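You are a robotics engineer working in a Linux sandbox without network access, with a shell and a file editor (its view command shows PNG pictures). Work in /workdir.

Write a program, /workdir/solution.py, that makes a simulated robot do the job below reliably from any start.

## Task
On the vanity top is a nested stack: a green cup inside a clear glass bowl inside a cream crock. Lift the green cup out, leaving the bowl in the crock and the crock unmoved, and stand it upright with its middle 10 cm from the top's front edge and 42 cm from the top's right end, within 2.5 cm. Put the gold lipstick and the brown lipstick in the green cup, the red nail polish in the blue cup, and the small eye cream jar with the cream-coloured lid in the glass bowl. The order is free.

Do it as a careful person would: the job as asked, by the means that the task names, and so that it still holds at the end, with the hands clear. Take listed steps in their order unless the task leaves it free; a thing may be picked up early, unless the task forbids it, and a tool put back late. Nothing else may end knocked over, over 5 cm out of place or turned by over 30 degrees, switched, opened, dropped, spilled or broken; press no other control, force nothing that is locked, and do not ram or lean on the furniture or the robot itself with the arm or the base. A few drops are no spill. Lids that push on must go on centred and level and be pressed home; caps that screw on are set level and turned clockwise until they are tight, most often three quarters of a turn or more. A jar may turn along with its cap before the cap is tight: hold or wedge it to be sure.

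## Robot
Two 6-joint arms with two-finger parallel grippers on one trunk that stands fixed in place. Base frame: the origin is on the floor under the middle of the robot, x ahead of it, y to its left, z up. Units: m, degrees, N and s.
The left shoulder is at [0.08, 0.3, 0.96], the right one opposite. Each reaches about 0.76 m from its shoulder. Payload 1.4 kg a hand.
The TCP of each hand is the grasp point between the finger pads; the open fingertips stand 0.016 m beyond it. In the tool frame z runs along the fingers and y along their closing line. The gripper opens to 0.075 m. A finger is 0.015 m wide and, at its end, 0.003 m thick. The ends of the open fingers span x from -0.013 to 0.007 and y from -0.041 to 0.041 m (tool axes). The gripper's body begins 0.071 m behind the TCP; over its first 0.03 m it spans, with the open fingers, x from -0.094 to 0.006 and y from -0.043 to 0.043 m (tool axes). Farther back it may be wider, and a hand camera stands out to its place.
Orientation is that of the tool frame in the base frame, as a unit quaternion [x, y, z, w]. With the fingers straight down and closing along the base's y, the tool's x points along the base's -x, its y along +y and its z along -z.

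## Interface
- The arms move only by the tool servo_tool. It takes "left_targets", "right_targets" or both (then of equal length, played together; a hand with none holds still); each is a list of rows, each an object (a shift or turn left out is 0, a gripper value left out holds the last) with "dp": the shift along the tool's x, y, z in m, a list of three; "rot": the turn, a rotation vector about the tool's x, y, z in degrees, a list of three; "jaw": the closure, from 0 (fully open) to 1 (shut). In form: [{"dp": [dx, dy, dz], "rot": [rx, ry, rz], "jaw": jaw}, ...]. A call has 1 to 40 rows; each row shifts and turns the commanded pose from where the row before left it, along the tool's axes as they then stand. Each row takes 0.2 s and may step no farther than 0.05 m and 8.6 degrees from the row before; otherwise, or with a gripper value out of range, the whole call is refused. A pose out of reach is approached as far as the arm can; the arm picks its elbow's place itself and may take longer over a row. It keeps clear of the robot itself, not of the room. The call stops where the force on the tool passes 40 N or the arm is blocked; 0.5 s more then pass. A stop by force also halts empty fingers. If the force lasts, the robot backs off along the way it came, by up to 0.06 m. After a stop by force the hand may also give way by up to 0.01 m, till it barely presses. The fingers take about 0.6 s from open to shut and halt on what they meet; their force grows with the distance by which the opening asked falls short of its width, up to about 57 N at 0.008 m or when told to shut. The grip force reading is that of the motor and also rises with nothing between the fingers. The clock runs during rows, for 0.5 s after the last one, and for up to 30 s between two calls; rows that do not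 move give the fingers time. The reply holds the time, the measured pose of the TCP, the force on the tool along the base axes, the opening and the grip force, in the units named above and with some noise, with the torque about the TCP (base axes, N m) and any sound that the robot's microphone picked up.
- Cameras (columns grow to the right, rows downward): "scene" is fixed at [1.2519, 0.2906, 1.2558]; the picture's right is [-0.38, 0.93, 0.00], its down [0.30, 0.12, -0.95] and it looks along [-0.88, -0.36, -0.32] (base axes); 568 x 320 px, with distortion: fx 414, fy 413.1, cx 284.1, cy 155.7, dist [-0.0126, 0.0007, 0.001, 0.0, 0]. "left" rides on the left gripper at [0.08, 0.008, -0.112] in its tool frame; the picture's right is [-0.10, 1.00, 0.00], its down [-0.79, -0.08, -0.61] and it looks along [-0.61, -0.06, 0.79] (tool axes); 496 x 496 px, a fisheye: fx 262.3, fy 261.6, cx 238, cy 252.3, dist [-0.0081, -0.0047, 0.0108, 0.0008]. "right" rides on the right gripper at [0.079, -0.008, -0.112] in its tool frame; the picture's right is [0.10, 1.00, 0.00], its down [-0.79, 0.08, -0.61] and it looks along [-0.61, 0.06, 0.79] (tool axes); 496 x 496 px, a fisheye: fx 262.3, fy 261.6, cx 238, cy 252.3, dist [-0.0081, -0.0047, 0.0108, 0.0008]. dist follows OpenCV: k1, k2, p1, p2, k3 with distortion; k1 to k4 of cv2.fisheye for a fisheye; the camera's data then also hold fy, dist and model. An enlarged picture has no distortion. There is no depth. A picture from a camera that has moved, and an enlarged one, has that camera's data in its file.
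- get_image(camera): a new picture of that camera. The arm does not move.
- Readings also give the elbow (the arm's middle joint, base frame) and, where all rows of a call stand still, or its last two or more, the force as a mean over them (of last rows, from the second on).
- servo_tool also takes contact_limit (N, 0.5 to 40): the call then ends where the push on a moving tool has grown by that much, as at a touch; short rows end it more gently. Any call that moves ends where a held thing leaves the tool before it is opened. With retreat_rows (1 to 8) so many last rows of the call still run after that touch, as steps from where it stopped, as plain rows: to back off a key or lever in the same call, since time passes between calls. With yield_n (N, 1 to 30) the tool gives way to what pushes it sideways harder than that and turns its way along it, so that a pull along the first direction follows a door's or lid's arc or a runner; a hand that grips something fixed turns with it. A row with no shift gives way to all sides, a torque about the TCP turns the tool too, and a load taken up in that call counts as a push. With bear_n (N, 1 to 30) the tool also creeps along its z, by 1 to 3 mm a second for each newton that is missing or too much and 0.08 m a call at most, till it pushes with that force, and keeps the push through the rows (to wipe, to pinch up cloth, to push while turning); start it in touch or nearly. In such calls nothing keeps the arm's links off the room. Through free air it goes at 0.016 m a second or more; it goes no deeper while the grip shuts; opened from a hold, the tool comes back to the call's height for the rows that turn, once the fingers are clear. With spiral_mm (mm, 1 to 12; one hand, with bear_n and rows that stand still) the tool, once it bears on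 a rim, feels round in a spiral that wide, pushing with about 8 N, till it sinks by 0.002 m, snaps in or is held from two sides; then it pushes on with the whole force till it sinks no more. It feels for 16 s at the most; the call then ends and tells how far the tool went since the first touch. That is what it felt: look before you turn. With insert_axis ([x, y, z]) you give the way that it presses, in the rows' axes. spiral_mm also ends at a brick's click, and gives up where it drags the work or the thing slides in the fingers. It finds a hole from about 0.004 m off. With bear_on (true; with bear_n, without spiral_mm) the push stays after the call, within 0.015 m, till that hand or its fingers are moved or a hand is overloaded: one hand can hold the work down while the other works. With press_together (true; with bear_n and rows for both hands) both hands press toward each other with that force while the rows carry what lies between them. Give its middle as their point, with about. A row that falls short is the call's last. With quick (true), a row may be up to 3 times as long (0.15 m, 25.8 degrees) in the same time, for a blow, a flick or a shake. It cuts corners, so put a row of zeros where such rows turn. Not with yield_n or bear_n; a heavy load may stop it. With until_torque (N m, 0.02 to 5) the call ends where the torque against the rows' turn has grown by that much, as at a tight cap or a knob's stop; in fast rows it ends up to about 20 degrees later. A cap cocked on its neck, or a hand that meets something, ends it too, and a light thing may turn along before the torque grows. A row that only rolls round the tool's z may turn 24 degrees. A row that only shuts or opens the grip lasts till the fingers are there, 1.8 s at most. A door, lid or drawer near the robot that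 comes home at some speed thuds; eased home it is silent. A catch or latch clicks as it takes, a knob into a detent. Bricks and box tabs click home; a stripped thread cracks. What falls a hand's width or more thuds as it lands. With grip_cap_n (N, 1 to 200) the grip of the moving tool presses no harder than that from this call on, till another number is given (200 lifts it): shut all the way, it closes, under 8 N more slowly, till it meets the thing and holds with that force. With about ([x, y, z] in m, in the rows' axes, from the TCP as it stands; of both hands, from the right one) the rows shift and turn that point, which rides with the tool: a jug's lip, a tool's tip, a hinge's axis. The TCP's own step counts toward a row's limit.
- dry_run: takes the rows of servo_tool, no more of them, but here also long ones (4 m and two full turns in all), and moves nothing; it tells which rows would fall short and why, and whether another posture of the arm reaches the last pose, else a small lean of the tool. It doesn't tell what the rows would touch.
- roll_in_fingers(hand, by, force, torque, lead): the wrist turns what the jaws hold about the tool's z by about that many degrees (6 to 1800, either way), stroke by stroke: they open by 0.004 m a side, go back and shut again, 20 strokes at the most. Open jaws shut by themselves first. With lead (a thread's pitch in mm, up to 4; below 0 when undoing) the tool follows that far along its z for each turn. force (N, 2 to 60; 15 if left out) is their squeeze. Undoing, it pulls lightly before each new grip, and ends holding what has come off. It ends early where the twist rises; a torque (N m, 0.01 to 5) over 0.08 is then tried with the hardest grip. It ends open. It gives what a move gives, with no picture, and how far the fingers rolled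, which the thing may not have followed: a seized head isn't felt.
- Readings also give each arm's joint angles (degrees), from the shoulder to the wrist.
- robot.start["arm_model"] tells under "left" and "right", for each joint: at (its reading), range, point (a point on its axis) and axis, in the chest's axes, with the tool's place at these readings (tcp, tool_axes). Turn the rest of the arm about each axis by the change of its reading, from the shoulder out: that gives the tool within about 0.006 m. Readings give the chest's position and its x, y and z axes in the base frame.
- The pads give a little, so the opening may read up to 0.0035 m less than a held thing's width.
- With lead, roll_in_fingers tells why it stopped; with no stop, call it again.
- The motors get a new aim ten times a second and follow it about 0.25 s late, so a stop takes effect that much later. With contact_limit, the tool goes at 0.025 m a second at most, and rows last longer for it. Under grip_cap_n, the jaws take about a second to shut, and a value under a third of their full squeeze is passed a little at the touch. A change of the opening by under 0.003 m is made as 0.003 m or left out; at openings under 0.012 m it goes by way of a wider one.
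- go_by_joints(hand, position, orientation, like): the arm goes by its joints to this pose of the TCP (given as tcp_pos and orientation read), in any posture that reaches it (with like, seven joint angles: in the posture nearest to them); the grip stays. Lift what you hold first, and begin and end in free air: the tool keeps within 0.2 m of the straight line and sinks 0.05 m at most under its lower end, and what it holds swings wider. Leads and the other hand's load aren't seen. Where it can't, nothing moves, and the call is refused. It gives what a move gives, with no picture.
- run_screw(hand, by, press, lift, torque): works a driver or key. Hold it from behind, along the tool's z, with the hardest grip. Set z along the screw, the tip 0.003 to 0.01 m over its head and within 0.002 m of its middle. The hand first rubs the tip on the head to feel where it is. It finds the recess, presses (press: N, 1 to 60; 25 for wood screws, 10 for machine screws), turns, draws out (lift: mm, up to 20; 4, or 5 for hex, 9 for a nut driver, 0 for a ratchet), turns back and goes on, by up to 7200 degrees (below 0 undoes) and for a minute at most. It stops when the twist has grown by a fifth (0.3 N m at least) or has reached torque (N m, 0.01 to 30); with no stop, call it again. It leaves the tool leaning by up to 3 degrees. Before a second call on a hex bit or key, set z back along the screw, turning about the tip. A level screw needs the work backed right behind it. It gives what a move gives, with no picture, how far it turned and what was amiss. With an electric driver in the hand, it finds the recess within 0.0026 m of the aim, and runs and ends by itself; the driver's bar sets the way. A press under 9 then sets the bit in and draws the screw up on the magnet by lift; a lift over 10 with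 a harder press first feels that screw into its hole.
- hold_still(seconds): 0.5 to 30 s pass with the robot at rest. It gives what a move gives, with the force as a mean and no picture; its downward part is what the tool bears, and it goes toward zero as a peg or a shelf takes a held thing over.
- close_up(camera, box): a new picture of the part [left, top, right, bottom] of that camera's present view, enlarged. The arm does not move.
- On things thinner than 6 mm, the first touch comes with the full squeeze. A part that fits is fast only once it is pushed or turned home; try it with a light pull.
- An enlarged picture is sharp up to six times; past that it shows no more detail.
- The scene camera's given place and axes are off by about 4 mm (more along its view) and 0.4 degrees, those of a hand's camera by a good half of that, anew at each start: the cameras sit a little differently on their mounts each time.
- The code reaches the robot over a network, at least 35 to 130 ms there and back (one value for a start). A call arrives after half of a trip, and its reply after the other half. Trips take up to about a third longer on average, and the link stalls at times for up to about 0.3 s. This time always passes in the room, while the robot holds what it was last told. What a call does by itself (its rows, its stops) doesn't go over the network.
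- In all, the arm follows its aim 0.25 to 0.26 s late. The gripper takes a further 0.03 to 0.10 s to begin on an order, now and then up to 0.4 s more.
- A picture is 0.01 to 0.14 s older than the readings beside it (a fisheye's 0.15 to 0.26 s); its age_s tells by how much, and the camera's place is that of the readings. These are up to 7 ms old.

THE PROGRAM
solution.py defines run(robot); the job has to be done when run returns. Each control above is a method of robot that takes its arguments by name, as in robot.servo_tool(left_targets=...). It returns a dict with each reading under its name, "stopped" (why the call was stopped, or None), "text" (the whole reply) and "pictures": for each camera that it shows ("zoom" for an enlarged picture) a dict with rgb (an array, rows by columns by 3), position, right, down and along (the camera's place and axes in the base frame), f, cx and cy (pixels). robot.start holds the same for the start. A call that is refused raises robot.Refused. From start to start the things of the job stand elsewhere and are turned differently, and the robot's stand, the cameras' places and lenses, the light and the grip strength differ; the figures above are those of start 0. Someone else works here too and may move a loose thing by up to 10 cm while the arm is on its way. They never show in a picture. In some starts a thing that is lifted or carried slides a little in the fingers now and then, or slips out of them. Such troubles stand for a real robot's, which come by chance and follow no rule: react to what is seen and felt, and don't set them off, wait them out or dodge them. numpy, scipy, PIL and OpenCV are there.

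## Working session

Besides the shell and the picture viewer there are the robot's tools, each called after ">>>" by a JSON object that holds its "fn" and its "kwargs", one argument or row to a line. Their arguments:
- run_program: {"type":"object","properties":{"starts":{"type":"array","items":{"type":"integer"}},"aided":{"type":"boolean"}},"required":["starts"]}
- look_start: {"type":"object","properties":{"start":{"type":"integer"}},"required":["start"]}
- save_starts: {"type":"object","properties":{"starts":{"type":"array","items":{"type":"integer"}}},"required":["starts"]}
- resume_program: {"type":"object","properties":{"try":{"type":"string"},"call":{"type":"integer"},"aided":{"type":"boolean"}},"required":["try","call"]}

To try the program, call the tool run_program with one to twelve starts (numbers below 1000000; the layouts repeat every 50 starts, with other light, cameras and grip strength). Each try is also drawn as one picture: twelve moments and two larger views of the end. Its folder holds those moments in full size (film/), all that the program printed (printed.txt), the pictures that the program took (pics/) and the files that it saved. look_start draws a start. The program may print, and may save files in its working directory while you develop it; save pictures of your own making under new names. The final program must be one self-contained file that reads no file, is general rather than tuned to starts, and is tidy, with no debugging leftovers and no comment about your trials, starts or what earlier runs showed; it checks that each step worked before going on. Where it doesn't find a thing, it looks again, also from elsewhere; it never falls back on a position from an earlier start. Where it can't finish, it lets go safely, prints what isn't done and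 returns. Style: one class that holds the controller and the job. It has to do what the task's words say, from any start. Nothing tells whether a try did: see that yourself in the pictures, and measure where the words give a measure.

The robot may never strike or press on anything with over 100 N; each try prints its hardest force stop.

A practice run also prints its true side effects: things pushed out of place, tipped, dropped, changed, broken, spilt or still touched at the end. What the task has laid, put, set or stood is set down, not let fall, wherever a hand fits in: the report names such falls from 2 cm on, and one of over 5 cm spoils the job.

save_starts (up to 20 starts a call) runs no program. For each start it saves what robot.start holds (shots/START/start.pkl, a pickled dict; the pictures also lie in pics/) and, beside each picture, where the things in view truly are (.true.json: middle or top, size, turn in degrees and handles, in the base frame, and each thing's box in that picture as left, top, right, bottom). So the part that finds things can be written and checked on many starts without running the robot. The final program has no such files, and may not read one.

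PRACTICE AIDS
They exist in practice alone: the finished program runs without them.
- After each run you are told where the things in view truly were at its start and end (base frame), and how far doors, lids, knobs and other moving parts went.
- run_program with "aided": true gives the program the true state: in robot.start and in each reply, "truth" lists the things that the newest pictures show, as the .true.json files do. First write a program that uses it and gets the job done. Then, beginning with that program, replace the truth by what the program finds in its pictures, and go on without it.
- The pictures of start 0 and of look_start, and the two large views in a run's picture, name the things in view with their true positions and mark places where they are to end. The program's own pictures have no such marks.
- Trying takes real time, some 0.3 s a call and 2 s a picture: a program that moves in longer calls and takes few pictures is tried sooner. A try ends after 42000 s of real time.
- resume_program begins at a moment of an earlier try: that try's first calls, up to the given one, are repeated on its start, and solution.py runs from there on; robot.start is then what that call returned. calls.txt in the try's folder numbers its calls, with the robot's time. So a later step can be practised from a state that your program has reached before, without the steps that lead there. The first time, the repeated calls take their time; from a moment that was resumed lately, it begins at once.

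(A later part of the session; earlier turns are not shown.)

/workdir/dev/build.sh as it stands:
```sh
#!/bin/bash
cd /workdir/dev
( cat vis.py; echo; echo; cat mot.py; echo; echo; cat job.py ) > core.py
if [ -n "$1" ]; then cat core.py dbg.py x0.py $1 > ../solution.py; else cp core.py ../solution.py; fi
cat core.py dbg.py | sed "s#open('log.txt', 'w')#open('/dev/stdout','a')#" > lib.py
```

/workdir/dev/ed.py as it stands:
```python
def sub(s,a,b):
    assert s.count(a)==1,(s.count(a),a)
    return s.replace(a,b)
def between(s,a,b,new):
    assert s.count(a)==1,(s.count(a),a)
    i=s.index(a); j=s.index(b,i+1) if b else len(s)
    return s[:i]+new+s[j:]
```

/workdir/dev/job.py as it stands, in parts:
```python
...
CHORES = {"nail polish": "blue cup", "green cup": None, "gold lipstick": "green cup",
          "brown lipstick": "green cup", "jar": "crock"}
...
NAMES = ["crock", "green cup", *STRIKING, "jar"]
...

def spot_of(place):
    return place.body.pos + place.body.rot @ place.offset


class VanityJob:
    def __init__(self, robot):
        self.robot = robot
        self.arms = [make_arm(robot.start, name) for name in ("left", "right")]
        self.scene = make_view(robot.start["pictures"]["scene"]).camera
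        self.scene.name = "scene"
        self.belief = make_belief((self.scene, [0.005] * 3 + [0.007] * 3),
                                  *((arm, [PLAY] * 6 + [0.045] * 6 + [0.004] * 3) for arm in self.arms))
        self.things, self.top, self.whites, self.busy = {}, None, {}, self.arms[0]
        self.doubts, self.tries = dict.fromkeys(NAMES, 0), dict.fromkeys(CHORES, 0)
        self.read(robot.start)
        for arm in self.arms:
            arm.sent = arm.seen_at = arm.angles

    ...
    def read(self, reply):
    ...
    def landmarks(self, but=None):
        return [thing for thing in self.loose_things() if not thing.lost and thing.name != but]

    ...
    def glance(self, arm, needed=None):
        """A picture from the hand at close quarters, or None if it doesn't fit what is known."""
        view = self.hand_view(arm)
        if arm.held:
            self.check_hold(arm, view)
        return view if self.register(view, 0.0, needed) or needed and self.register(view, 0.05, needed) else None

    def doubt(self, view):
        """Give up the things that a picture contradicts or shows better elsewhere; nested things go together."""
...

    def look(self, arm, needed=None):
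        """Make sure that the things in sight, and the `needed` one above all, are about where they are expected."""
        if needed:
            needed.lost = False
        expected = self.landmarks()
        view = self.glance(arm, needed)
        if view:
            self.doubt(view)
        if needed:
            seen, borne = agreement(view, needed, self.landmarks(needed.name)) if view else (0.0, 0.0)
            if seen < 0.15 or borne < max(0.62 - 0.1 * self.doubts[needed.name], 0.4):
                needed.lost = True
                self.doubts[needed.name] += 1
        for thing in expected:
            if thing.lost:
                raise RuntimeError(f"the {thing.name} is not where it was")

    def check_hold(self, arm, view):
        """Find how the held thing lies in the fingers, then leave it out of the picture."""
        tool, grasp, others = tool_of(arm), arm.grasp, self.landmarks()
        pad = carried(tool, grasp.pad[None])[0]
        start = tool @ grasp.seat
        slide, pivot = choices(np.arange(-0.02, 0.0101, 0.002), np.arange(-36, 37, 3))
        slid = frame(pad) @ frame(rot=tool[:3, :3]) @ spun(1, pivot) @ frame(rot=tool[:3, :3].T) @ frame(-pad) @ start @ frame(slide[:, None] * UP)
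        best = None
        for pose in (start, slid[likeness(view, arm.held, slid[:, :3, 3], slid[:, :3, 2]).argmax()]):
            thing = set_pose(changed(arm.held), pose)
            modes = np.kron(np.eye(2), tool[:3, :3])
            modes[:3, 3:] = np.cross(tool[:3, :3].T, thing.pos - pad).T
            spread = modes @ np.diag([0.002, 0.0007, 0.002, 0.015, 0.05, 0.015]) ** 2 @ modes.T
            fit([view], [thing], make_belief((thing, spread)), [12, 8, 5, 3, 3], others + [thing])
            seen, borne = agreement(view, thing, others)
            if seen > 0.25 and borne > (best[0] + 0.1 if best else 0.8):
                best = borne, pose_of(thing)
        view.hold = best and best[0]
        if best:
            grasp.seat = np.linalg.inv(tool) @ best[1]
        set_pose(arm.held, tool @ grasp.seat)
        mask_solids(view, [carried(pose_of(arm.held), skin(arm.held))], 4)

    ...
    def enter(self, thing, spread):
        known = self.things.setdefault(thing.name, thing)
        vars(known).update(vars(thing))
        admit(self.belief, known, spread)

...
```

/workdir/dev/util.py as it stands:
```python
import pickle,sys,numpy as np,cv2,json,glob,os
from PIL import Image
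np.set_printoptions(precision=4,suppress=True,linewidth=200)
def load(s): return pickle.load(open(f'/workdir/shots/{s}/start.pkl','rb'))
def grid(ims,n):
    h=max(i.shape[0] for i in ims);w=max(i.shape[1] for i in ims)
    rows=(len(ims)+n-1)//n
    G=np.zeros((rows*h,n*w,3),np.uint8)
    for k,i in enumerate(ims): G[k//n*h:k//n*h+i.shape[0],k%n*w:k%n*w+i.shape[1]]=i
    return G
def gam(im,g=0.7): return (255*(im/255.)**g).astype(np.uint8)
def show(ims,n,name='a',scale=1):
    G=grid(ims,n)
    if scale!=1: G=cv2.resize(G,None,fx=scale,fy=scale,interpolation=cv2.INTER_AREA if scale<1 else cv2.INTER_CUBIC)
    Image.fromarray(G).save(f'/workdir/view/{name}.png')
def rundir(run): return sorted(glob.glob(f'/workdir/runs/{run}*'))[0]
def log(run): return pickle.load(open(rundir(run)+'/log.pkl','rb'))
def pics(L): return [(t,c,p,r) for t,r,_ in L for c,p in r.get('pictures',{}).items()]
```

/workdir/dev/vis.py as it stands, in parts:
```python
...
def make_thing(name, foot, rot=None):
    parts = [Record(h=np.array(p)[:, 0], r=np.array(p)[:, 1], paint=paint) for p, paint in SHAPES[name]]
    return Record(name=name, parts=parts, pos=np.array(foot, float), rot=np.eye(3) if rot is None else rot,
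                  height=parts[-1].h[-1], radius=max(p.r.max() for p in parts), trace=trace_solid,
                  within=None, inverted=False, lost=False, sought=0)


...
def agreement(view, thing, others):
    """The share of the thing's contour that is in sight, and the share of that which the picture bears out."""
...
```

View /workdir/view/a.png

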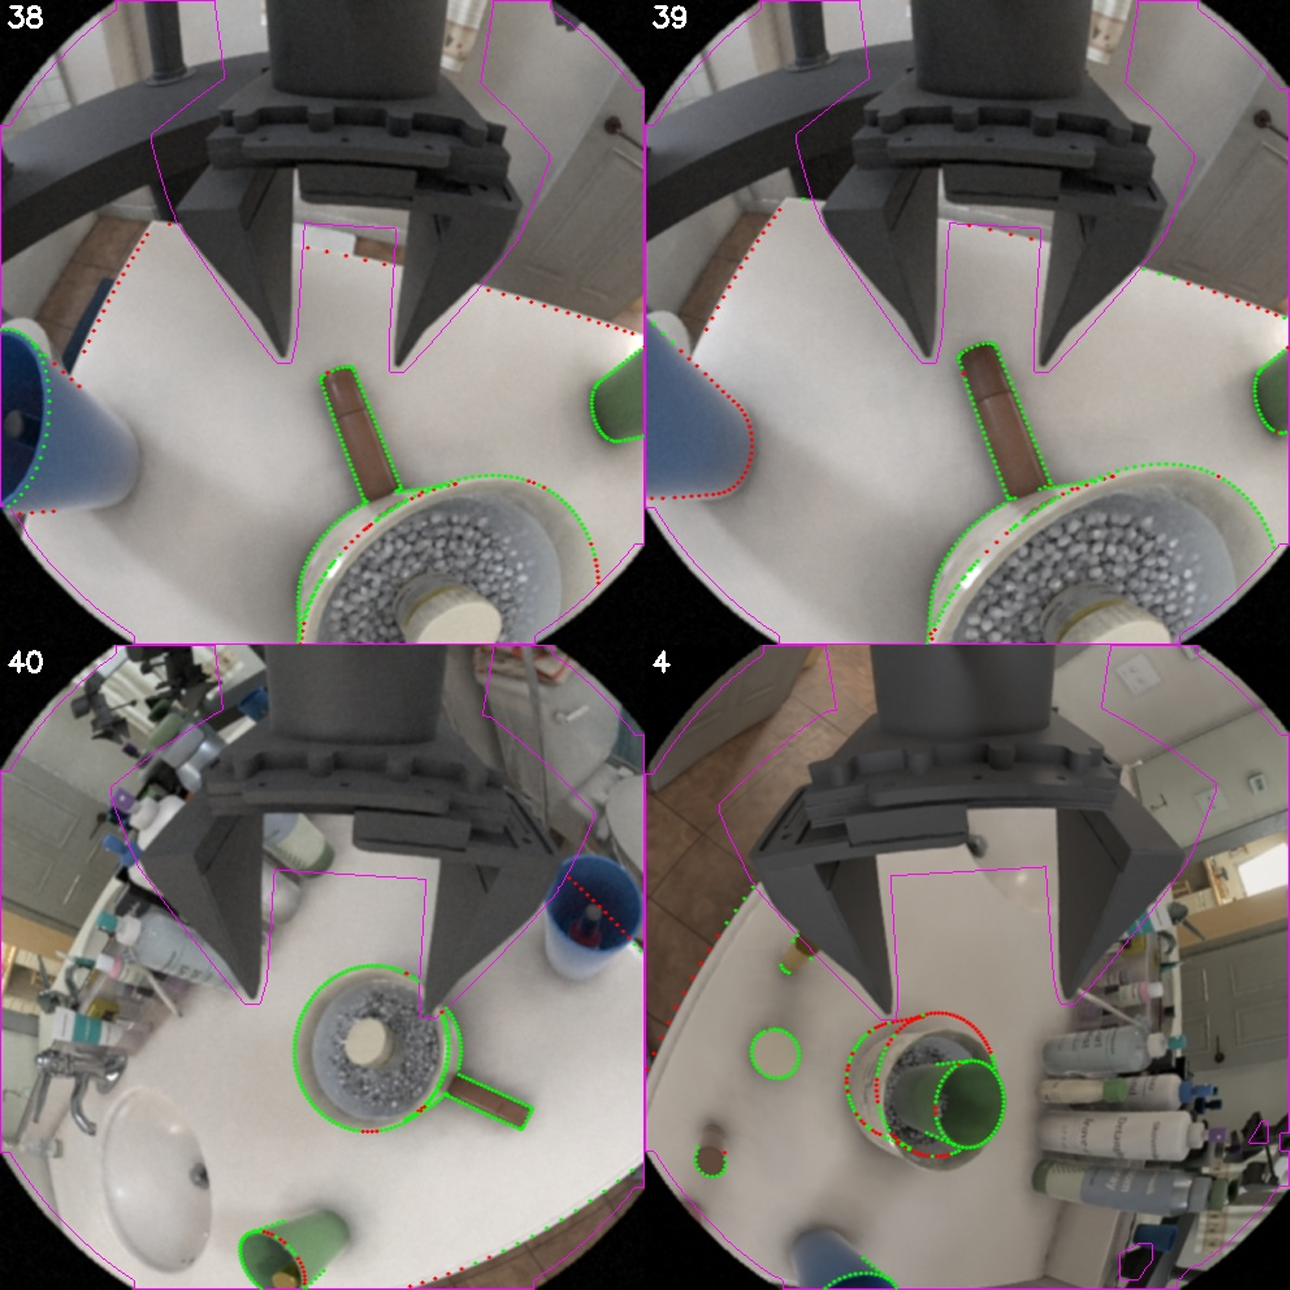

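```bash
cd /workdir/dev; cat > /tmp/e.py <<'E'
from ed import *
s=open('job.py').read()
s=sub(s,'''        self.doubts, self.tries = dict.fromkeys(NAMES, 0), dict.fromkeys(CHORES, 0)
''','''        self.tries = dict.fromkeys(CHORES, 0)
''')
s=between(s,'''    def look(self, arm, needed=None):''','''    def check_hold''','''    def look(self, arm, needed=None):
        """Make sure that the things in sight are about where they are expected; false alarms make it more lenient."""
        if needed:
            needed.lost = False
        expected = self.landmarks()
        view = self.glance(arm, needed)
        if view:
            self.doubt(view)
        if needed:
            seen, borne = agreement(view, needed, self.landmarks(needed.name)) if view else (0.0, 0.0)
            needed.lost |= seen < 0.15 or borne < max(0.62 - 0.1 * needed.alarms, 0.4)
        for thing in expected:
            if thing.lost and (thing is needed or not thing.alarms):
                thing.alarms += 1
                raise RuntimeError(f"the {thing.name} is not where it was")

''')
s=sub(s,'''        vars(known).update(vars(thing))
''','''        stayed = np.linalg.norm(middle_of(known) - middle_of(thing)) < 0.015
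        vars(known).update(vars(thing), alarms=known.alarms * stayed)
''')
s=sub(s,'''def spot_of(place):''','''def middle_of(thing):
    return thing.pos + thing.rot[:, 2] * thing.height / 2


def spot_of(place):''')
open('job.py','w').write(s)
v=open('vis.py').read()
v=sub(v,"lost=False, sought=0)","lost=False, sought=0, alarms=0)")
open('vis.py','w').write(v)
E
PYTHONPATH=. python /tmp/e.py; grep -v "^  jaws" ../runs/021_start20/log.txt | cut -c1-230 | awk '/EVENT dropped/{f=1} f' | head -120
```

```text
EVENT dropped at call 77
MISHAP put call 77 the left arm stopped: the held thing left the tool
  drive 78 l err(tool) [-0.1, 0.0, 0.1] dq [-0.0, -0.0, 0.0, -0.0, -0.0, -0.0] eq [0.0, 0.02, -0.03, -0.0, 0.0, -0.0] load 0.0 F [-3.6, 1.5, -1.3]
  drive 80 l err(tool) [-1.0, -1.8, 1.4] dq [16.3, -12.8, 24.4, -12.3, 6.3, -103.6] eq [0.11, 0.16, 0.16, -0.07, 0.22, 0.13] load 0.0 F [3.7, -3.1, 2.3]
look 20 call 82 left  ok crock:1.0/0.73 green:0.4/0.80 blue :1.0/0.89 jar:0.7/0.75  jump [0.8, -3.1, 1.4]
   truth [('lipstick', [0.623, 0.01, 0.87], 90)]
account 1 [('gold lipstick', [594.1, 11.6, 869.3], 92, None, [0.72, 1.0])] missing [] 0.8 s
MAP {'crock': [600.0, -141.8], 'green': [633.4, 72.9], 'blue ': [449.6, -244.5], 'nail ': [449.1, -243.9], 'gold ': [594.1, 11.6], 'brown': [408.2, -106.8], 'jar': [487.0, -55.6]} goal [628.5, 74.2]
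PLAN none gold lipstick
PLAN none gold lipstick
PLAN none gold lipstick
MISHAP carry call 82 no way to carry the gold lipstick
look 21 call 83 left  ok crock:1.0/0.75 green:0.4/0.81 blue :1.0/0.95 gold :0.7/1.00 jar:0.7/0.83  jump [0.0, -0.6, 0.5]
MAP {'crock': [600.0, -141.6], 'green': [633.8, 72.8], 'blue ': [449.6, -244.4], 'nail ': [449.2, -244.4], 'gold ': [594.5, 11.7], 'brown': [408.4, -106.6], 'jar': [487.1, -55.4]} goal [628.7, 74.3]
PLAN brown lipstick left 2.1 [46.     0.061 -0.     0.     0.   ] 8.3 [0.    7.    0.    0.015 5.   ] 10.0 s
  drive 85 l err(tool) [0.2, -1.0, -1.5] dq [3.6, -0.6, 13.2, -6.1, -7.7, 102.2] eq [0.17, -0.34, 0.3, -0.03, 0.18, 0.06] load 0.0 F [1.6, -0.8, 3.3]
look 22 call 86 left  ok crock:0.6/0.76 green:0.5/1.00 blue :0.8/0.97 gold :0.2/0.82 brown:1.0/0.96 jar:0.8/0.91 ('brown lipstick', [410.8, -106.3]) jump [0.5, 1.0, -1.8]
  drive 87 l err(tool) [1.5, 0.7, 1.2] dq [-0.1, 5.3, -3.5, -2.1, -0.2, -0.4] eq [-0.03, 0.29, -0.18, 0.28, 0.18, 0.12] load 0.0 F [-2.8, 4.6, -1.0]
look 23 call 88 left  ok crock:0.6/0.83 green:0.4/0.87 blue :0.7/0.96 gold :0.3/0.85 brown:1.0/0.91 jar:0.8/0.92 ('brown lipstick', [410.7, -106.2]) jump [-1.4, -0.4, -0.9]
  drive 89 l err(tool) [1.6, 0.7, -0.4] dq [0.0, 0.0, 0.0, -0.4, 0.2, 0.0] eq [-0.12, -0.01, -0.02, 0.42, -0.14, -0.09] load 0.0 F [-5.6, 5.9, -0.4]
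  drive 90 l err(tool) [-1.8, -0.9, 0.4] dq [0.0, 0.0, 0.0, -0.4, -0.2, 0.0] eq [0.01, 0.06, -0.11, -0.31, -0.26, -0.01] load 0.0 F [-1.3, -0.3, 0.1]
 settle 2 [-1.6, -0.8, 1.8] [-0.3  0.  -0.2]
  drive 91 l err(tool) [1.4, 0.1, -0.8] dq [0.1, 4.5, -2.7, -1.5, 0.3, 0.0] eq [-0.04, -0.23, 0.41, -0.07, -0.12, -0.15] load 0.0 F [-4.2, 4.0, 0.2]
 settle 0 [1.4, 0.1, -0.8] [ 0.1  0.1 -0.2]
  drive 93 l err(tool) [6.6, -0.5, 4.4] dq [0.0, -0.8, -1.7, 2.9, 0.1, 0.1] eq [0.06, 0.62, 0.38, -0.14, 0.06, 0.07] load 0.39 F [-0.1, 0.0, -3.1]
  drive 94 l err(tool) [1.2, 0.4, 2.7] dq [-0.1, -1.2, -2.5, 2.9, -0.1, -0.1] eq [-0.07, 0.71, -0.72, 0.53, -0.15, -0.24] load 0.57 F [0.9, -0.3, -2.6]
 settle 0 [1.2, 0.4, 2.7] [ 0.4  0.3 -0.2]
look 24 call 95 left  ok crock:0.9/0.87 blue :0.5/0.98 gold :0.2/0.86 jar:0.8/0.88  jump [-0.6, -0.7, -2.0]
   hold 1.0 pad [1.8, 60.9] pitch 46.4 y 0.4 centre [410.0, -105.5, 914.4] w 0.0202
   truth [('lipstick', [0.409, -0.099, 0.914], 2)]
 way 7.9 [0.    7.    0.    0.015 5.   ]
  drive 96 l err(tool) [-0.8, 0.8, 1.4] dq [-27.5, 10.5, -32.7, 14.2, 0.4, 1.5] eq [-0.16, 0.38, -0.5, 0.01, -0.36, -0.25] load 0.54 F [-0.9, 0.5, 1.5]
look 25 call 97 left  ok crock:0.8/0.87 green:0.9/0.77 gold :0.7/0.98 ('green cup', [635.1, 72.8]) jump [-0.1, 1.1, 2.0]
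   hold 0.9540365597067819 pad [1.9, 61.2] pitch 46.3 y 0.4 centre [624.2, 79.5, 1010.4] w 0.0202
   truth [('lipstick', [0.62, 0.087, 1.009], 8)]
 way 7.7 [0.    7.    0.    0.015 5.   ]
 settle 0 [-2.3, 2.3, -2.8] [-0.2 -0.6 -0.2]
  drive 98 l err(tool) [0.5, 0.3, -0.1] dq [0.3, -0.7, 9.8, -8.5, 0.4, 0.4] eq [-0.02, -0.3, 0.72, -0.61, -0.01, -0.17] load 0.49 F [4.8, -1.4, 1.3]
look 26 call 99 left  ok crock:0.7/0.94 green:0.9/0.82 gold :0.7/0.98 ('green cup', [634.2, 72.7]) jump [0.7, 1.7, -1.2]
   hold None pad [1.9, 61.2] pitch 46.3 y 0.4 centre [624.5, 79.3, 969.6] w 0.0202
   truth [('lipstick', [0.621, 0.087, 0.969], 7)]
  drive 100 l err(tool) [0.2, -0.2, -0.1] dq [0.0, 0.0, 0.0, -0.2, -0.8, 0.0] eq [0.01, 0.04, -0.1, 0.18, -0.05, 0.01] load 0.49 F [1.9, -0.3, -1.0]
 settle 1 [0.5, -0.2, 1.4] [-0.4 -0.  -0.6]
  drive 101 l err(tool) [-0.1, 0.6, -0.3] dq [0.2, -0.2, 3.9, -3.6, 0.9, 0.2] eq [-0.08, -0.15, 0.26, -0.21, -0.06, 0.12] load 0.47 F [5.6, -1.6, 1.4]
 settle 0 [-0.1, 0.6, -0.3] [-0.2 -0.   0.1]
  drive 102 l err(tool) [-0.2, 0.1, 0.4] dq [0.1, 0.4, 3.4, -3.7, 0.1, -0.1] eq [0.03, 0.33, -0.7, 0.64, 0.14, 0.03] load 0.47 F [0.4, -0.2, 1.2]
  drive 104 l err(tool) [2.9, 0.6, 1.3] dq [-0.1, -11.6, -3.7, 15.3, -0.1, -0.0] eq [-0.04, -0.19, 0.9, -0.56, 0.06, -0.03] load 0.0 F [0.0, 0.1, -2.6]
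  drive 105 l err(tool) [0.6, 0.6, -1.8] dq [9.9, 4.6, -26.4, 21.1, -7.6, -87.3] eq [-0.09, 0.14, -0.69, 0.59, 0.0, 0.26] load 0.0 F [0.3, 0.7, 0.8]
look 27 call 107 left  ok crock:0.9/0.72 green:0.7/0.77 blue :0.2/1.00 gold :0.6/0.97 jar:0.5/0.82  jump [0.6, -0.3, 3.5]
   truth [('lipstick', [0.633, 0.076, 0.922], 26)]
  within brown lipstick [-7.2, 3.0, 27.0] [22.1, -18.4, 63.8]
MAP {'crock': [600.4, -141.6], 'green': [632.2, 73.4], 'blue ': [449.1, -244.1], 'nail ': [448.3, -244.1], 'gold ': [593.8, 12.0], 'brown': [627.1, 75.8], 'jar': [487.7, -55.2]} goal [628.9, 74.4]
PLAN jar right 1.5 [34.    0.03 -0.    0.    0.  ] 2.9 [-15.      0.     12.      0.004   0.   ] 3.4 s
  drive 108 l err(tool) [0.5, -0.0, 1.7] dq [-50.4, -42.9, 57.7, 8.0, 3.2, 79.0] eq [0.2, 0.07, 0.31, -0.28, 0.32, -0.01] load 0.0 F [1.3, 0.7, 0.6]
  drive 110 r err(tool) [-0.2, -0.8, -0.8] dq [48.0, 33.1, -5.5, -30.6, 4.4, 6.9] eq [-0.14, -0.07, -0.09, 0.18, -0.1, -0.01] load 0.0 F [-0.9, -0.5, 0.2]
look 28 call 111 right  ok crock:0.7/0.89 green:1.0/0.88 gold :0.7/0.97 jar:0.8/0.94 ('jar', [486.6, -55.9]) jump [0.9, -0.5, -1.3]
  drive 112 r err(tool) [1.0, -2.0, -0.1] dq [0.2, 3.6, -0.4, -3.2, 0.4, -0.2] eq [-0.25, 0.04, -0.05, 0.28, -0.06, -0.23] load 0.0 F [-3.1, -1.9, 0.3]
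look 29 call 113 right  ok crock:0.7/0.96 green:0.5/0.91 gold :0.6/0.96 jar:0.8/0.94 ('jar', [486.7, -56.0]) jump [-0.2, 0.5, -0.6]
 settle 0 [1.1, -1.2, 0.2] [-0.2  0.2  0.1]
  drive 114 r err(tool) [0.7, -0.3, -0.4] dq [0.2, 4.1, -1.5, -3.0, 0.1, 0.2] eq [-0.03, -0.12, 0.16, 0.04, -0.01, -0.12] load 0.0 F [-3.3, -2.5, 0.4]
 settle 0 [0.7, -0.3, -0.4] [-0.1  0.   0.1]
  drive 116 r err(tool) [6.5, 0.0, 4.7] dq [0.1, -0.9, -1.6, 2.9, 0.0, 0.0] eq [-0.01, 0.81, -0.05, 0.6, -0.03, -0.04] load 0.66 F [-0.4, -0.1, -1.9]
  drive 117 r err(tool) [2.6, -0.9, 1.8] dq [0.0, -1.4, -2.0, 2.1, 0.0, 0.0] eq [-0.11, 0.16, 0.31, -0.11, -0.02, -0.1] load 0.79 F [-0.6, -0.3, -2.9]
 settle 0 [2.6, -0.9, 1.8] [-0.2  0.3 -0. ]
look 30 call 118 right  ok crock:0.8/0.97 green:0.2/0.83  jump [-0.1, -0.2, -1.1]
   hold 0.975109174575464 pad [2.2, 30.7] pitch 34.2 y -0.1 centre [484.0, -58.8, 900.6] w 0.0372
   truth [('eye cream', [0.485, -0.052, 0.9], 1), ('lipstick', [0.633, 0.075, 0.922], 26)]
EVENT believed crock shifted by [-66.2, -7.7, 0.0]
 way 1.5 [-15.      0.      0.      0.004   0.   ]
  drive 119 r err(tool) [-1.1, -2.5, -1.7] dq [-10.0, 1.6, -18.5, 17.4, 9.5, 14.6] eq [-0.31, -0.35, 0.15, -0.03, -0.22, -0.36] load 0.73 F [-5.5, -1.9, -3.7]
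look 31 call 120 right  ok crock:0.9/0.10 green:1.0/0.91 blue :0.3/0.87 gold :0.7/1.00 ('crock', [533.6, -149.6]) jump [-0.2, 2.3, 0.5]
   hold 0.9517737513841648 pad [3.2, 31.2] pitch 29.9 y -0.0 centre [533.5, -149.8, 974.4] w 0.0372
   truth [('eye cream', [0.535, -0.143, 0.974], 1)]
DOUBT ['crock']
MISHAP put call 120 the crock is not where it was
  drive 121 r err(tool) [-1.8, -0.0, -2.5] dq [-0.0, -0.0, 0.0, -0.0, -0.0, -0.0] eq [0.03, 0.18, -1.01, 0.89, 0.07, -0.09] load 0.73 F [-4.8, -1.6, -3.5]
look 32 call 122 scene  ok green:1.0/0.92 blue :1.0/0.36 gold :0.6/1.00 
   truth [('eye cream', [0.535, -0.143, 0.977], 0)]
look 33 call 123 right  ok green:1.0/0.89 blue :0.3/0.87 gold :0.7/1.00  jump [-0.0, 0.4, 0.1]
   hold 0.9279793423850885 pad [3.3, 31.1] pitch 29.3 y -0.1 centre [533.5, -149.5, 977.8] w 0.0372
account 2 [('crock', [600.5, -141.7, 860.1], 0, None, [1.79, 0.95])] missing [] 0.3 s
 way 3.4 [-15.      7.     12.      0.004   0.   ]
  drive 124 r err(tool) [3.0, -0.6, 1.7] dq [0.4, 1.8, 5.3, -20.4, 4.9, -1.3] eq [-0.08, 0.02, 0.55, -0.27, -0.17, -0.1] load 0.79 F [6.5, 1.1, 0.2]
look 34 call 125 right  ok crock:0.9/0.93 green:1.0/0.83 gold :0.7/1.00 ('crock', [600.0, -140.7]) jump [0.6, -1.0, -2.0]
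   hold 0.9065113275611251 pad [3.3, 30.8] pitch 28.2 y 0.1 centre [594.4, -144.1, 967.0] w 0.0372
   truth [('eye cream', [0.595, -0.138, 0.967], 13)]
 way 3.4 [-15.      7.     12.      0.004   0.   ]
  drive 126 r err(tool) [1.1, 0.3, -0.5] dq [0.0, 0.0, 0.0, -0.9, -0.8, 0.0] eq [0.01, 0.07, -0.24, 0.56, -0.2, -0.02] load 0.79 F [-1.4, -1.1, -1.5]
 settle 1 [1.9, 0.3, 3.4] [ 0.8 -0.8  0.5]
  drive 127 r err(tool) [-1.7, -0.5, -0.8] dq [-0.4, 7.1, -8.5, 8.3, -0.9, 0.9] eq [-0.18, 0.26, -0.89, 0.7, -0.37, -0.02] load 0.83 F [-5.8, -3.1, -1.5]
look 35 call 128 right  ok crock:0.8/0.91 green:1.0/0.83 gold :0.7/1.00 ('crock', [600.0, -141.0]) jump [-0.2, 2.3, -0.2]
   hold 0.9578483092146132 pad [4.0, 31.4] pitch 24.5 y 0.1 centre [596.9, -139.0, 939.5] w 0.0372
   truth [('eye cream', [0.597, -0.133, 0.941], 7)]
 settle 0 [-2.5, 2.0, 0.2] [0.2 0.1 0.3]
  drive 129 r err(tool) [-0.1, -1.6, -0.8] dq [-0.4, 2.9, -2.2, 2.2, -0.5, 0.4] eq [-0.22, -0.55, 0.87, -0.58, -0.26, -0.06] load 0.8 F [-6.6, -1.4, -1.6]
 settle 0 [-0.1, -1.6, -0.8] [ 0.2 -0.2 -0. ]
  drive 130 r err(tool) [-1.7, -0.0, -0.4] dq [-0.1, 4.5, -5.1, 3.8, -0.7, 0.3] eq [-0.07, 0.1, -0.39, 0.08, -0.15, -0.1] load 0.8 F [-7.7, -2.6, -1.4]
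  drive 132 r err(tool) [2.1, -0.8, 5.1] dq [1.2, -3.5, -19.3, 23.0, 0.7, 1.0] eq [-0.23, 0.1, 0.99, -0.77, -0.4, -0.23] load 0.0 F [-5.2, -2.3, -2.7]
  drive 133 r err(tool) [1.5, 3.4, 4.7] dq [9.2, -12.8, 17.0, 4.9, -10.5, -115.8] eq [-0.31, 0.36, 0.35, 0.14, -0.21, -0.05] load 0.0 F [3.9, 0.6, 0.9]
look 36 call 135 right  ok crock:1.0/0.83 green:1.0/0.84 blue :0.5/0.76 gold :0.8/1.00  jump [1.4, -1.9, 0.8]
   truth [('eye cream', [0.598, -0.135, 0.899], 2)]
  within jar [1.3, 0.1, 20.0] [-8.6, -1.7, 69.5]
MAP {'crock': [601.1, -141.6], 'green': [633.3, 75.3], 'blue ': [450.0, -246.5], 'nail ': [450.2, -245.3], 'gold ': [593.0, 13.8], 'brown': [625.6, 77.6], 'jar': [601.3, -140.9]} goal [629.3, 74.9]
PLAN none gold lipstick
PLAN gold lipstick left 27.8 [140.       0.0146   1.     -25.       0.    ] 22.4 [ 45.    -90.      0.     -0.003   0.   ] 1.7 s
  drive 136 r err(tool) [-2.1, -0.4, 2.0] dq [-46.8, -42.0, 42.5, -8.3, -4.6, 94.0] eq [0.08, 0.67, -0.45, -0.09, 0.04, -0.31] load 0.0 F [2.5, -0.7, 2.9]
  drive 138 l err(tool) [0.9, -0.3, -1.4] dq [55.7, 53.3, -22.0, -45.3, 33.1, 31.7] eq [0.17, -0.31, 0.55, -0.27, 0.14, -0.05] load 0.0 F [-0.9, 0.6, 1.2]
look 37 call 139 left  ok crock:0.9/0.90 green:0.5/0.83 gold :0.2/0.87 ('gold lipstick', [591.9, 13.9]) jump [-2.1, -1.0, -3.5]
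   truth [('eye cream', [0.598, -0.135, 0.898], 2), ('glass ble', [0.601, -0.134, 0.891], 0)]
  drive 140 l err(tool) [-1.4, -1.0, 0.5] dq [-1.5, 5.0, -5.9, 0.1, -0.1, -0.4] eq [-0.01, 0.32, -0.75, 0.4, -0.01, 0.19] load 0.0 F [-5.0, 4.6, -0.3]
look 38 call 141 left  ok crock:0.6/0.78 green:0.5/0.82 gold :0.2/0.87 ('gold lipstick', [591.6, 13.1]) jump [-0.7, -0.9, -1.3]
 settle 0 [-1.1, -1.1, 1.0] [-0.1 -0.1  1.1]
  drive 142 l err(tool) [2.7, 1.6, -1.4] dq [-1.4, 4.4, -4.2, -0.9, -1.9, -2.0] eq [0.03, -0.36, 0.61, 0.33, -0.04, -0.3] load 0.0 F [-6.3, 4.1, 0.9]
  drive 143 l err(tool) [-1.8, -0.4, -0.2] dq [0.0, 0.0, 0.0, -0.8, -0.0, 0.0] eq [-0.01, -0.0, -0.19, -0.08, 0.05, 0.07] load 0.0 F [-3.5, 2.0, 1.5]
  drive 144 l err(tool) [1.9, 0.9, 0.1] dq [0.0, 0.0, 0.0, 0.4, -0.1, 0.0] eq [-0.01, 0.18, -0.32, 0.75, 0.05, -0.02] load 0.0 F [-4.0, 2.2, 0.5]
 settle 2 [1.6, 1.0, -1.3] [ 0.4  0.5 -0.3]
  drive 146 l err(tool) [1.1, 0.6, 2.4] dq [0.0, -0.6, -1.6, 2.0, 0.4, 0.3] eq [-0.08, 0.65, -0.86, 0.57, 0.07, -0.13] load 0.2 F [-1.6, 1.1, -2.3]
  drive 147 l err(tool) [5.2, 0.8, 1.9] dq [0.1, -1.3, -0.9, 1.9, -0.1, 0.1] eq [-0.01, 0.21, 0.43, 0.04, -0.12, -0.03] load 0.41 F [2.8, -1.6, -1.7]
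 settle 0 [5.2, 0.8, 1.9] [ 0.3  0.6 -0.1]
look 39 call 148 left  ok crock:0.6/0.90 green:0.6/0.77  jump [0.7, 0.9, -1.8]
```

```bash
cd /workdir/dev; grep -v "^  jaws" ../runs/021_start20/log.txt | cut -c1-200 | awk '/^look 39/{f=1} f' | grep -v "^ settle" | head -110; tail -30 ../runs/021_start20/printed.txt
```

```text
look 39 call 148 left  ok crock:0.6/0.90 green:0.6/0.77  jump [0.7, 0.9, -1.8]
   hold None pad [0.5, 13.5] pitch 139.8 y 0.1 centre [624.4, 12.0, 889.9] w 0.0199
   truth [('lipstick', [0.63, 0.017, 0.89], 90), ('lipstick', [0.633, 0.075, 0.921], 26)]
 way 22.2 [ 45.    -90.      0.     -0.003   0.   ]
  drive 149 l err(tool) [1.0, 2.7, 0.0] dq [33.5, -15.0, 20.6, 6.4, 12.4, 21.0] eq [-0.02, -0.55, 1.24, -0.9, 0.3, -0.24] load 0.29 F [0.4, -0.7, 1.7]
look 40 call 150 left  ok crock:0.6/0.92 green:1.0/0.97 blue :0.5/0.98  jump [-3.0, -2.1, -2.9]
   hold None pad [0.5, 13.5] pitch 139.8 y 0.1 centre [353.9, -149.8, 898.6] w 0.0199
   truth [('lipstick', [0.362, -0.147, 0.896], 92)]
 way 22.2 [ 45.    -90.      0.     -0.003   0.   ]
  drive 151 l err(tool) [-1.1, -1.0, -0.2] dq [-0.3, 1.5, 1.0, -2.4, -0.2, -0.2] eq [0.04, 0.05, -0.21, -0.06, 0.06, -0.16] load 0.26 F [-0.9, -0.1, 2.0]
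look 41 call 152 left  ok crock:0.6/0.89 green:1.0/1.00 blue :0.5/0.96  jump [-0.1, -0.1, -0.9]
   hold None pad [0.5, 13.5] pitch 139.8 y 0.1 centre [357.7, -151.2, 884.6] w 0.0199
   truth [('lipstick', [0.366, -0.148, 0.883], 92)]
  drive 153 l err(tool) [-0.5, -1.2, 0.1] dq [-0.0, 0.5, 1.2, -1.5, -0.1, 0.1] eq [0.07, 0.23, -0.42, 0.16, 0.11, -0.07] load 0.24 F [-0.5, -0.1, 1.5]
  drive 154 l err(tool) [-5.4, -2.7, -1.6] dq [-0.1, 0.4, 1.3, -1.7, -0.1, 0.1] eq [0.02, -0.33, -0.18, -0.59, 0.19, 0.02] load 0.24 F [-1.0, 0.0, 2.9]
  drive 155 l err(tool) [-5.2, -2.7, -1.1] dq [-0.0, 0.3, 0.2, 0.6, -0.2, -0.0] eq [0.03, -0.3, -0.05, -0.88, 0.29, -0.06] load 0.0 F [-0.9, 0.4, 2.3]
  drive 157 l err(tool) [1.3, -1.3, 0.9] dq [5.0, -9.8, -7.8, 21.2, 2.7, 5.5] eq [0.03, 0.46, -0.5, 0.32, -0.19, -0.08] load 0.0 F [0.9, -0.7, -2.4]
  drive 158 l err(tool) [-0.6, 0.2, 2.0] dq [-30.1, -1.0, -33.3, 33.9, -56.2, 40.3] eq [0.05, 0.19, 0.06, -0.13, 0.19, -0.07] load 0.0 F [2.3, -2.1, 1.2]
look 42 call 160 left  ok crock:0.9/0.57 green:0.1/1.00 blue :0.6/0.94 gold :0.8/1.00  jump [-2.9, -0.1, 4.6]
   truth [('lipstick', [0.367, -0.148, 0.87], 90)]
MAP {'crock': [602.4, -143.6], 'green': [633.8, 73.2], 'blue ': [450.9, -247.2], 'nail ': [450.6, -246.7], 'gold ': [334.0, -146.2], 'brown': [626.4, 76.5], 'jar': [603.6, -143.8]} goal [629.6, 73.6]
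PLAN gold lipstick right 17.5 [ 90.      0.061  -0.    -25.      0.   ] 14.4 [ 0.    -7.     0.     0.022 11.   ] 7.4 s
  drive 161 l err(tool) [-2.6, 0.6, 1.5] dq [-60.5, -38.5, 53.4, -14.3, 9.9, -95.3] eq [-0.0, 0.59, -0.48, -0.19, 0.05, -0.0] load 0.0 F [2.3, 0.7, 2.8]
  drive 163 r err(tool) [-3.1, -2.2, -1.9] dq [39.8, 43.9, -23.7, 12.8, 4.7, 18.9] eq [-0.46, -0.17, -0.28, -0.3, -0.14, -0.34] load 0.0 F [-2.4, -0.4, -0.4]
look 43 call 164 right  ok crock:0.1/0.49 green:0.2/1.00 blue :0.7/0.72 gold :0.8/0.99 ('gold lipstick', [335.3, -147.7]) jump [2.2, 0.7, -0.5]
  drive 165 r err(tool) [-1.8, -0.2, 0.3] dq [0.3, 0.7, 5.0, -4.8, 0.4, -0.5] eq [-0.1, 0.34, -0.47, 0.04, -0.04, -0.09] load 0.0 F [0.6, -0.3, 1.9]
look 44 call 166 right  ok green:0.5/0.92 blue :0.7/0.80 gold :0.8/0.99 ('gold lipstick', [335.5, -147.8]) jump [1.4, -1.0, -0.8]
   truth [('eye cream', [0.598, -0.135, 0.897], 3)]
  drive 167 r err(tool) [1.9, -0.4, 1.3] dq [0.0, 0.0, 0.0, 0.5, -0.6, 0.0] eq [0.01, 0.27, 0.01, 0.41, -0.04, -0.19] load 0.0 F [-1.2, -1.1, 0.2]
  drive 168 r err(tool) [-2.4, 0.8, 0.7] dq [0.0, 0.0, 0.0, -0.4, -0.0, 0.0] eq [0.01, 0.25, -0.29, -0.31, -0.1, 0.03] load 0.0 F [1.5, 0.9, 1.2]
  drive 169 r err(tool) [0.6, -0.6, -0.1] dq [0.0, 0.0, 0.0, 0.6, 0.1, 0.0] eq [-0.08, 0.01, -0.0, 0.18, -0.03, -0.02] load 0.0 F [0.2, -0.1, 0.6]
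  drive 170 r err(tool) [-0.7, -0.1, -0.2] dq [0.4, 0.0, 4.9, -6.1, 0.9, 0.3] eq [-0.15, 0.14, -0.25, 0.11, -0.31, -0.18] load 0.0 F [-1.2, 0.6, 1.4]
  drive 172 r err(tool) [1.0, -0.9, 4.5] dq [0.1, -0.8, -2.1, 2.8, -0.1, 0.2] eq [-0.17, 0.54, 0.29, -0.2, -0.2, -0.27] load 0.43 F [1.0, 0.8, -3.1]
  drive 173 r err(tool) [-0.0, -0.5, 2.9] dq [0.2, -1.1, -2.5, 2.9, 0.2, 0.3] eq [-0.06, 0.68, -0.31, 0.23, -0.01, -0.19] load 0.65 F [-0.7, -1.0, -2.0]
look 45 call 174 right  ok green:0.4/0.91 blue :0.8/0.68  jump [0.9, -0.4, -0.7]
   hold None pad [1.8, 61.5] pitch 90.0 y 0.9 centre [366.7, -168.3, 893.7] w 0.0211
   truth [('lipstick', [0.357, -0.174, 0.895], 90)]
 way 14.7 [-15.     -7.      0.      0.022  11.   ]
  drive 175 r err(tool) [-0.7, 0.3, -1.6] dq [17.7, 13.8, -16.2, -82.0, 20.5, -7.7] eq [0.07, -0.39, 0.37, 0.16, 0.07, 0.31] load 0.73 F [0.7, 0.8, 0.6]
look 46 call 176 right  ok green:0.6/0.83 ('green cup', [633.3, 71.4]) jump [-0.6, 1.1, -5.2]
   hold None pad [1.8, 61.5] pitch 90.0 y 0.9 centre [629.1, 90.3, 1001.2] w 0.0211
   truth [('eye cream', [0.598, -0.135, 0.896], 6), ('lipstick', [0.629, 0.088, 0.99], 18)]
 way 15.2 [ 0.    -7.     0.     0.022 11.   ]
  drive 177 r err(tool) [-0.5, 0.1, -0.1] dq [-4.8, -3.5, 6.1, -4.1, -19.3, -2.9] eq [0.03, -0.1, 0.49, -0.82, 0.09, -0.0] load 0.58 F [8.8, 6.0, -0.5]
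  drive 178 r err(tool) [-18.6, 0.7, 2.2] dq [-0.0, 1.8, 3.9, -5.3, -0.1, 0.0] eq [0.0, -0.38, -0.83, -1.71, -0.21, 0.02] load 0.01 F [0.3, 1.0, 3.3]
look 47 call 179 right  ok green:0.6/0.94 ('green cup', [633.0, 71.3]) jump [0.2, -0.1, -1.5]
   hold None pad [1.8, 61.5] pitch 90.0 y 0.9 centre [633.2, 88.4, 993.6] w 0.0211
   truth [('eye cream', [0.598, -0.136, 0.896], 6), ('lipstick', [0.636, 0.088, 0.983], 17), ('lipstick', [0.631, 0.077, 0.913], 29)]
  drive 180 r err(tool) [-15.0, 0.3, 2.4] dq [0.0, 0.3, 1.0, 1.7, 0.2, 0.1] eq [-0.01, -0.15, -0.73, -1.68, -0.18, -0.08] load 0.0 F [1.0, 0.6, 3.0]
  drive 181 r err(tool) [-14.1, 0.5, 2.3] dq [0.0, 0.2, 0.7, 1.7, 0.2, 0.1] eq [-0.03, -0.13, -0.61, -1.76, -0.28, -0.05] load 0.0 F [-0.6, 0.7, 2.7]
MISHAP put call 181 something is in the way of the right hand
  drive 182 r err(tool) [5.7, -0.6, 2.3] dq [0.1, -12.8, 6.9, 5.9, 0.1, 0.0] eq [-0.03, 0.75, -0.72, 0.92, 0.12, 0.07] load 0.1 F [5.4, 3.0, 0.5]
look 48 call 183 scene  ok crock:1.0/0.97 green:1.0/0.86 blue :0.6/0.98 
   truth [('lipstick', [0.603, 0.064, 1.033], 17), ('lipstick', [0.631, 0.076, 0.916], 29)]
look 49 call 184 right  ok green:0.5/0.97  jump [0.2, -0.6, -2.0]
   hold None pad [1.8, 61.5] pitch 90.0 y 0.9 centre [600.7, 67.3, 1044.9] w 0.0211
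 way 12.8 [-15.     -7.      0.      0.022  11.   ]
  drive 185 r err(tool) [5.9, -2.9, -1.0] dq [4.4, 14.0, -16.5, 4.5, 19.3, 2.4] eq [-0.29, -0.47, 1.59, -0.49, -0.48, -0.04] load 0.15 F [-6.2, -5.0, -1.1]
look 50 call 186 right  ok green:0.6/0.94 ('green cup', [633.5, 72.3]) jump [-0.6, 1.0, -1.7]
   hold None pad [1.8, 61.5] pitch 90.0 y 0.9 centre [631.8, 85.6, 1000.9] w 0.0211
   truth [('lipstick', [0.631, 0.083, 0.99], 18)]
 way 15.5 [ 0.    -7.     0.     0.022 11.   ]
  drive 187 r err(tool) [5.7, -0.3, 2.4] dq [-4.2, -3.0, 4.8, -2.9, -18.7, -2.3] eq [0.01, 0.78, -0.58, 0.43, 0.24, 0.27] load 0.2 F [6.2, 5.0, 0.7]
  drive 188 r err(tool) [3.0, 1.0, -0.2] dq [0.0, 0.0, 0.0, -1.2, -0.1, 0.0] eq [0.05, 0.07, -0.04, 0.58, -0.14, 0.11] load 0.2 F [-3.4, -2.5, -0.6]
  drive 189 r err(tool) [-15.0, 0.8, 0.8] dq [-0.1, 0.9, 5.0, -5.9, -0.0, -0.4] eq [0.04, -0.55, -0.08, -1.9, -0.07, 0.17] load 0.0 F [0.5, 1.1, 2.8]
look 51 call 190 right  ok green:0.5/0.96 ('green cup', [633.2, 72.1]) jump [0.2, -0.0, -1.1]
   hold None pad [1.8, 61.5] pitch 90.0 y 0.9 centre [631.9, 88.2, 990.0] w 0.021
   truth [('lipstick', [0.634, 0.087, 0.979], 16), ('lipstick', [0.63, 0.077, 0.91], 32)]
  drive 191 r err(tool) [-13.3, 0.4, 1.3] dq [0.0, 0.5, 0.2, 1.9, 0.1, -0.2] eq [0.01, -0.34, -0.26, -1.71, -0.06, 0.1] load 0.0 F [-2.5, -1.1, 3.1]
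  drive 192 r err(tool) [-12.2, 0.6, 2.0] dq [-0.0, 0.3, 0.3, 1.7, 0.1, -0.1] eq [0.02, -0.1, -0.53, -1.59, -0.08, 0.08] load 0.0 F [-5.8, -3.2, 0.6]
MISHAP put call 192 something is in the way of the right hand
  drive 193 r err(tool) [5.7, -0.3, 4.0] dq [0.1, -12.8, 6.9, 5.9, 0.1, 0.0] eq [-0.04, 1.12, -1.03, 0.58, 0.01, 0.1] load 0.03 F [4.8, 3.3, -1.1]
look 52 call 194 scene  ok crock:1.0/0.98 green:1.0/0.85 blue :0.6/0.95 
   truth [('lipstick', [0.604, 0.066, 1.031], 16), ('lipstick', [0.63, 0.076, 0.914], 30)]
look 53 call 195 right  ok green:0.5/1.00  jump [0.2, -0.6, -2.2]
   hold None pad [1.8, 61.5] pitch 90.0 y 0.9 centre [601.8, 68.6, 1042.7] w 0.021
 way 13.3 [-15.     -7.      0.      0.022  11.   ]
  drive 196 r err(tool) [3.2, -1.7, 1.0] dq [4.4, 13.5, -16.1, 4.5, 19.2, 2.2] eq [-0.27, 0.12, 0.08, 0.29, -0.58, -0.13] load 0.03 F [-4.6, -3.9, -1.2]
look 54 call 197 right  ok green:0.6/1.00 ('green cup', [632.7, 73.5]) jump [0.4, -0.5, -1.5]
   hold None pad [1.8, 61.5] pitch 90.0 y 0.9 centre [634.8, 85.9, 1003.5] w 0.021
   truth [('lipstick', [0.635, 0.082, 0.992], 17)]
 way 14.0 [ 0.    -7.     0.     0.022 11.   ]
  drive 198 r err(tool) [6.4, -0.6, 2.5] dq [-4.0, -3.6, 6.3, -3.7, -18.6, -2.2] eq [-0.13, 0.87, -0.82, 0.86, -0.26, 0.14] load 0.08 F [5.6, 3.9, -0.2]
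  drive 199 r err(tool) [4.4, 0.2, -0.6] dq [0.0, 0.0, 0.0, -1.4, -0.2, 0.0] eq [0.02, 0.01, 0.27, 0.48, 0.01, 0.0] load 0.08 F [4.5, 3.8, 0.9]
  drive 200 r err(tool) [1.1, -1.0, -0.0] dq [0.0, 0.0, 0.0, -1.1, 0.1, 0.0] eq [-0.05, 0.03, 0.01, 0.16, 0.14, 0.01] load 0.08 F [3.8, 2.2, 0.2]
  drive 201 r err(tool) [-5.8, 2.3, -1.0] dq [0.2, 0.8, 4.9, -5.2, 0.2, -0.2] eq [0.07, -0.51, 0.46, -0.93, -0.46, 0.13] load 0.03 F [1.0, 0.4, 1.9]
look 55 call 202 right  ok green:0.5/0.97 ('green cup', [633.7, 72.4]) jump [-0.5, 1.0, -1.2]
   hold None pad [1.8, 61.5] pitch 90.0 y 0.9 centre [626.6, 90.6, 980.7] w 0.0206
   truth [('eye cream', [0.598, -0.135, 0.895], 5), ('lipstick', [0.627, 0.09, 0.968], 13), ('lipstick', [0.63, 0.076, 0.912], 30)]
  drive 203 r err(tool) [-3.1, 4.6, 0.5] dq [0.0, 0.0, 0.0, 1.4, 1.7, 0.0] eq [0.2, -0.01, 0.02, -0.75, -0.7, 0.12] load 0.03 F [-2.1, -1.6, 1.5]
  drive 204 r err(tool) [-3.0, 4.0, 0.6] dq [0.0, 0.0, 0.0, 0.7, 1.6, 0.0] eq [0.06, 0.0, -0.03, -0.66, -1.06, 0.29] load 0.03 F [-2.6, -1.2, 0.8]
  drive 205 r err(tool) [-2.9, 4.1, 0.6] dq [0.0, 0.0, 0.0, 0.7, 1.4, 0.0] eq [0.01, -0.0, 0.0, -0.71, -1.36, 0.0] load 0.03 F [-2.3, -0.5, 0.9]
  drive 206 r err(tool) [-2.9, 4.3, 0.6] dq [0.0, 0.0, 0.0, 0.7, 1.4, 0.0] eq [0.04, 0.0, -0.0, -0.71, -1.32, 0.0] load 0.03 F [-3.2, -1.2, 1.1]
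  drive 207 r err(tool) [-2.9, 4.3, 0.7] dq [0.0, 0.0, 0.0, 0.7, 1.5, 0.0] eq [0.0, 0.03, -0.05, -0.69, -1.47, -0.0] load 0.03 F [-3.1, -0.9, 1.4]
  drive 208 r err(tool) [-2.9, 4.4, 0.6] dq [0.0, 0.0, 0.0, 0.7, 1.5, 0.0] eq [0.01, 0.0, -0.0, -0.69, -1.46, -0.0] load 0.03 F [-3.8, -1.1, 0.7]
  drive 209 r err(tool) [-4.5, 8.1, 1.4] dq [-0.6, 1.7, 1.2, -2.5, -1.3, -0.6] eq [0.47, 0.13, -0.36, -0.7, -0.72, 0.37] load 0.0 F [-0.3, 1.9, 3.5]
  drive 210 r err(tool) [-3.9, 6.3, -0.2] dq [-0.5, -0.1, 0.4, 0.7, 0.7, -0.4] eq [0.35, -0.23, 0.34, -0.99, -0.6, 0.37] load 0.0 F [4.3, 5.4, 0.8]
  drive 211 r err(tool) [-3.9, 5.9, 0.6] dq [0.0, 0.0, 0.0, 0.9, 2.2, 0.0] eq [0.15, -0.04, 0.02, -0.9, -1.26, 0.38] load 0.0 F [2.1, 1.4, -0.4]
  drive 212 r err(tool) [-3.9, 5.7, 0.7] dq [0.0, 0.0, 0.0, 0.9, 2.0, 0.0] eq [0.05, -0.02, -0.02, -0.85, -1.72, 0.12] load 0.0 F [0.9, 2.1, -0.9]
  drive 213 r err(tool) [-15.2, 4.4, 2.8] dq [-0.6, 1.6, 1.1, -1.9, -0.6, -0.9] eq [0.23, -0.15, -0.84, -1.54, -0.31, 0.68] load 0.0 F [-3.7, -1.0, 2.9]
  drive 214 r err(tool) [-13.8, 3.6, 3.7] dq [-0.2, 0.2, 0.8, 1.5, 0.3, -0.7] eq [0.19, 0.16, -0.91, -1.92, -0.19, 0.68] load 0.0 F [0.0, 1.4, 1.7]
  drive 216 r err(tool) [1.1, -0.5, 1.6] dq [0.1, -18.2, 15.3, 2.9, 0.1, 0.0] eq [-0.01, 0.39, -0.38, 0.04, 0.16, 0.1] load 0.0 F [4.4, 2.7, -0.1]
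  drive 217 r err(tool) [-1.8, -0.8, 2.6] dq [6.7, 1.8, -39.8, 100.7, 15.3, -107.5] eq [0.1, 0.44, -0.2, 0.01, -0.14, 0.14] load 0.0 F [-3.4, -4.0, -3.6]
look 56 call 219 right  ok crock:1.0/0.82 green:0.6/0.78 blue :0.6/0.94  jump [-0.9, -0.3, 4.0]
   truth [('tumbler', [0.633, 0.075, 0.908], 0), ('eye cream', [0.599, -0.135, 0.895], 2), ('lipstick', [0.634, 0.095, 0.932], 4), ('lipstick', [0.632, 0.069, 0.913], 29)]
  within gold lipstick [-3.7, 19.5, 27.0] [-14.3, -25.8, 63.5]
  drive 220 r err(tool) [-1.6, 0.5, 2.0] dq [-59.5, -43.9, 47.6, -13.1, -20.7, 99.5] eq [0.28, 0.43, -0.13, -0.29, 0.18, -0.11] load 0.0 F [0.8, -0.3, -0.8]
look 57 call 221 scene  ok crock:1.0/0.98 green:1.0/0.77 blue :0.6/0.99 
MAP {'crock': [602.1, -142.5], 'green': [636.9, 68.9], 'blue ': [451.4, -246.6], 'nail ': [451.4, -246.2], 'gold ': [633.4, 91.6], 'brown': [630.0, 75.0], 'jar': [604.2, -141.7]} goal [630.1, 73.6]
DONE {'nail polish': True, 'green cup': True, 'gold lipstick': True, 'brown lipstick': True, 'jar': True}
Mishap: the left arm stopped: the held thing left the tool.
Mishap: no way to carry the gold lipstick.
Mishap: the crock is not where it was.
Mishap: something is in the way of the right hand.
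Mishap: something is in the way of the right hand.
```

```bash
cd /workdir/dev; ./build.sh x1.py; cat x1.py; python -c "import ast;ast.parse(open('/workdir/solution.py').read())"; python p1.py 27 2>&1 | tail -8
```

```text
def run(robot):
    j=Dbg(Spy(robot)); j.known=[(x['name'],x.get('centre')) for x in robot.start.get('truth',[])]
    try:
        j.run(); j.state(); say('DONE',{n:bool(j.done(n)) for n in CHORES})
    except Exception: say(traceback.format_exc())
    pickle.dump((robot.start,_DATA,_SN),open('log.pkl','wb'))
start 27 [601.0, -64.0, 860.0] [439.0, -176.0, 860.0]
   nail polish right 0.6 [18.     0.058  0.     0.     0.   ] 6.0 [0.   0.   0.   0.01 0.  ] elbow [102.  97.  63.  89.] 5.1 s
   green cup left 4.6 [62.     0.077  0.     0.     0.   ] 0.4 [ 0.     0.     0.    -0.003  0.   ] elbow [66. 48. 91. 95.] 1.5 s
   gold lipstick left 2.1 [42.     0.061  0.     0.     0.   ] 8.0 [0.    7.    0.    0.015 5.   ] elbow [92. 88. 57. 75.] 6.8 s
   brown lipstick left 2.1 [42.     0.061  0.     0.     0.   ] 6.1 [0.    7.    0.    0.004 9.   ] elbow [102.  98.  45.  69.] 9.0 s
   jar right 1.7 [38.    0.03  0.    0.    0.  ] 3.3 [-15.      0.     12.      0.004   0.   ] elbow [83. 79. 66. 50.] 3.5 s
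```

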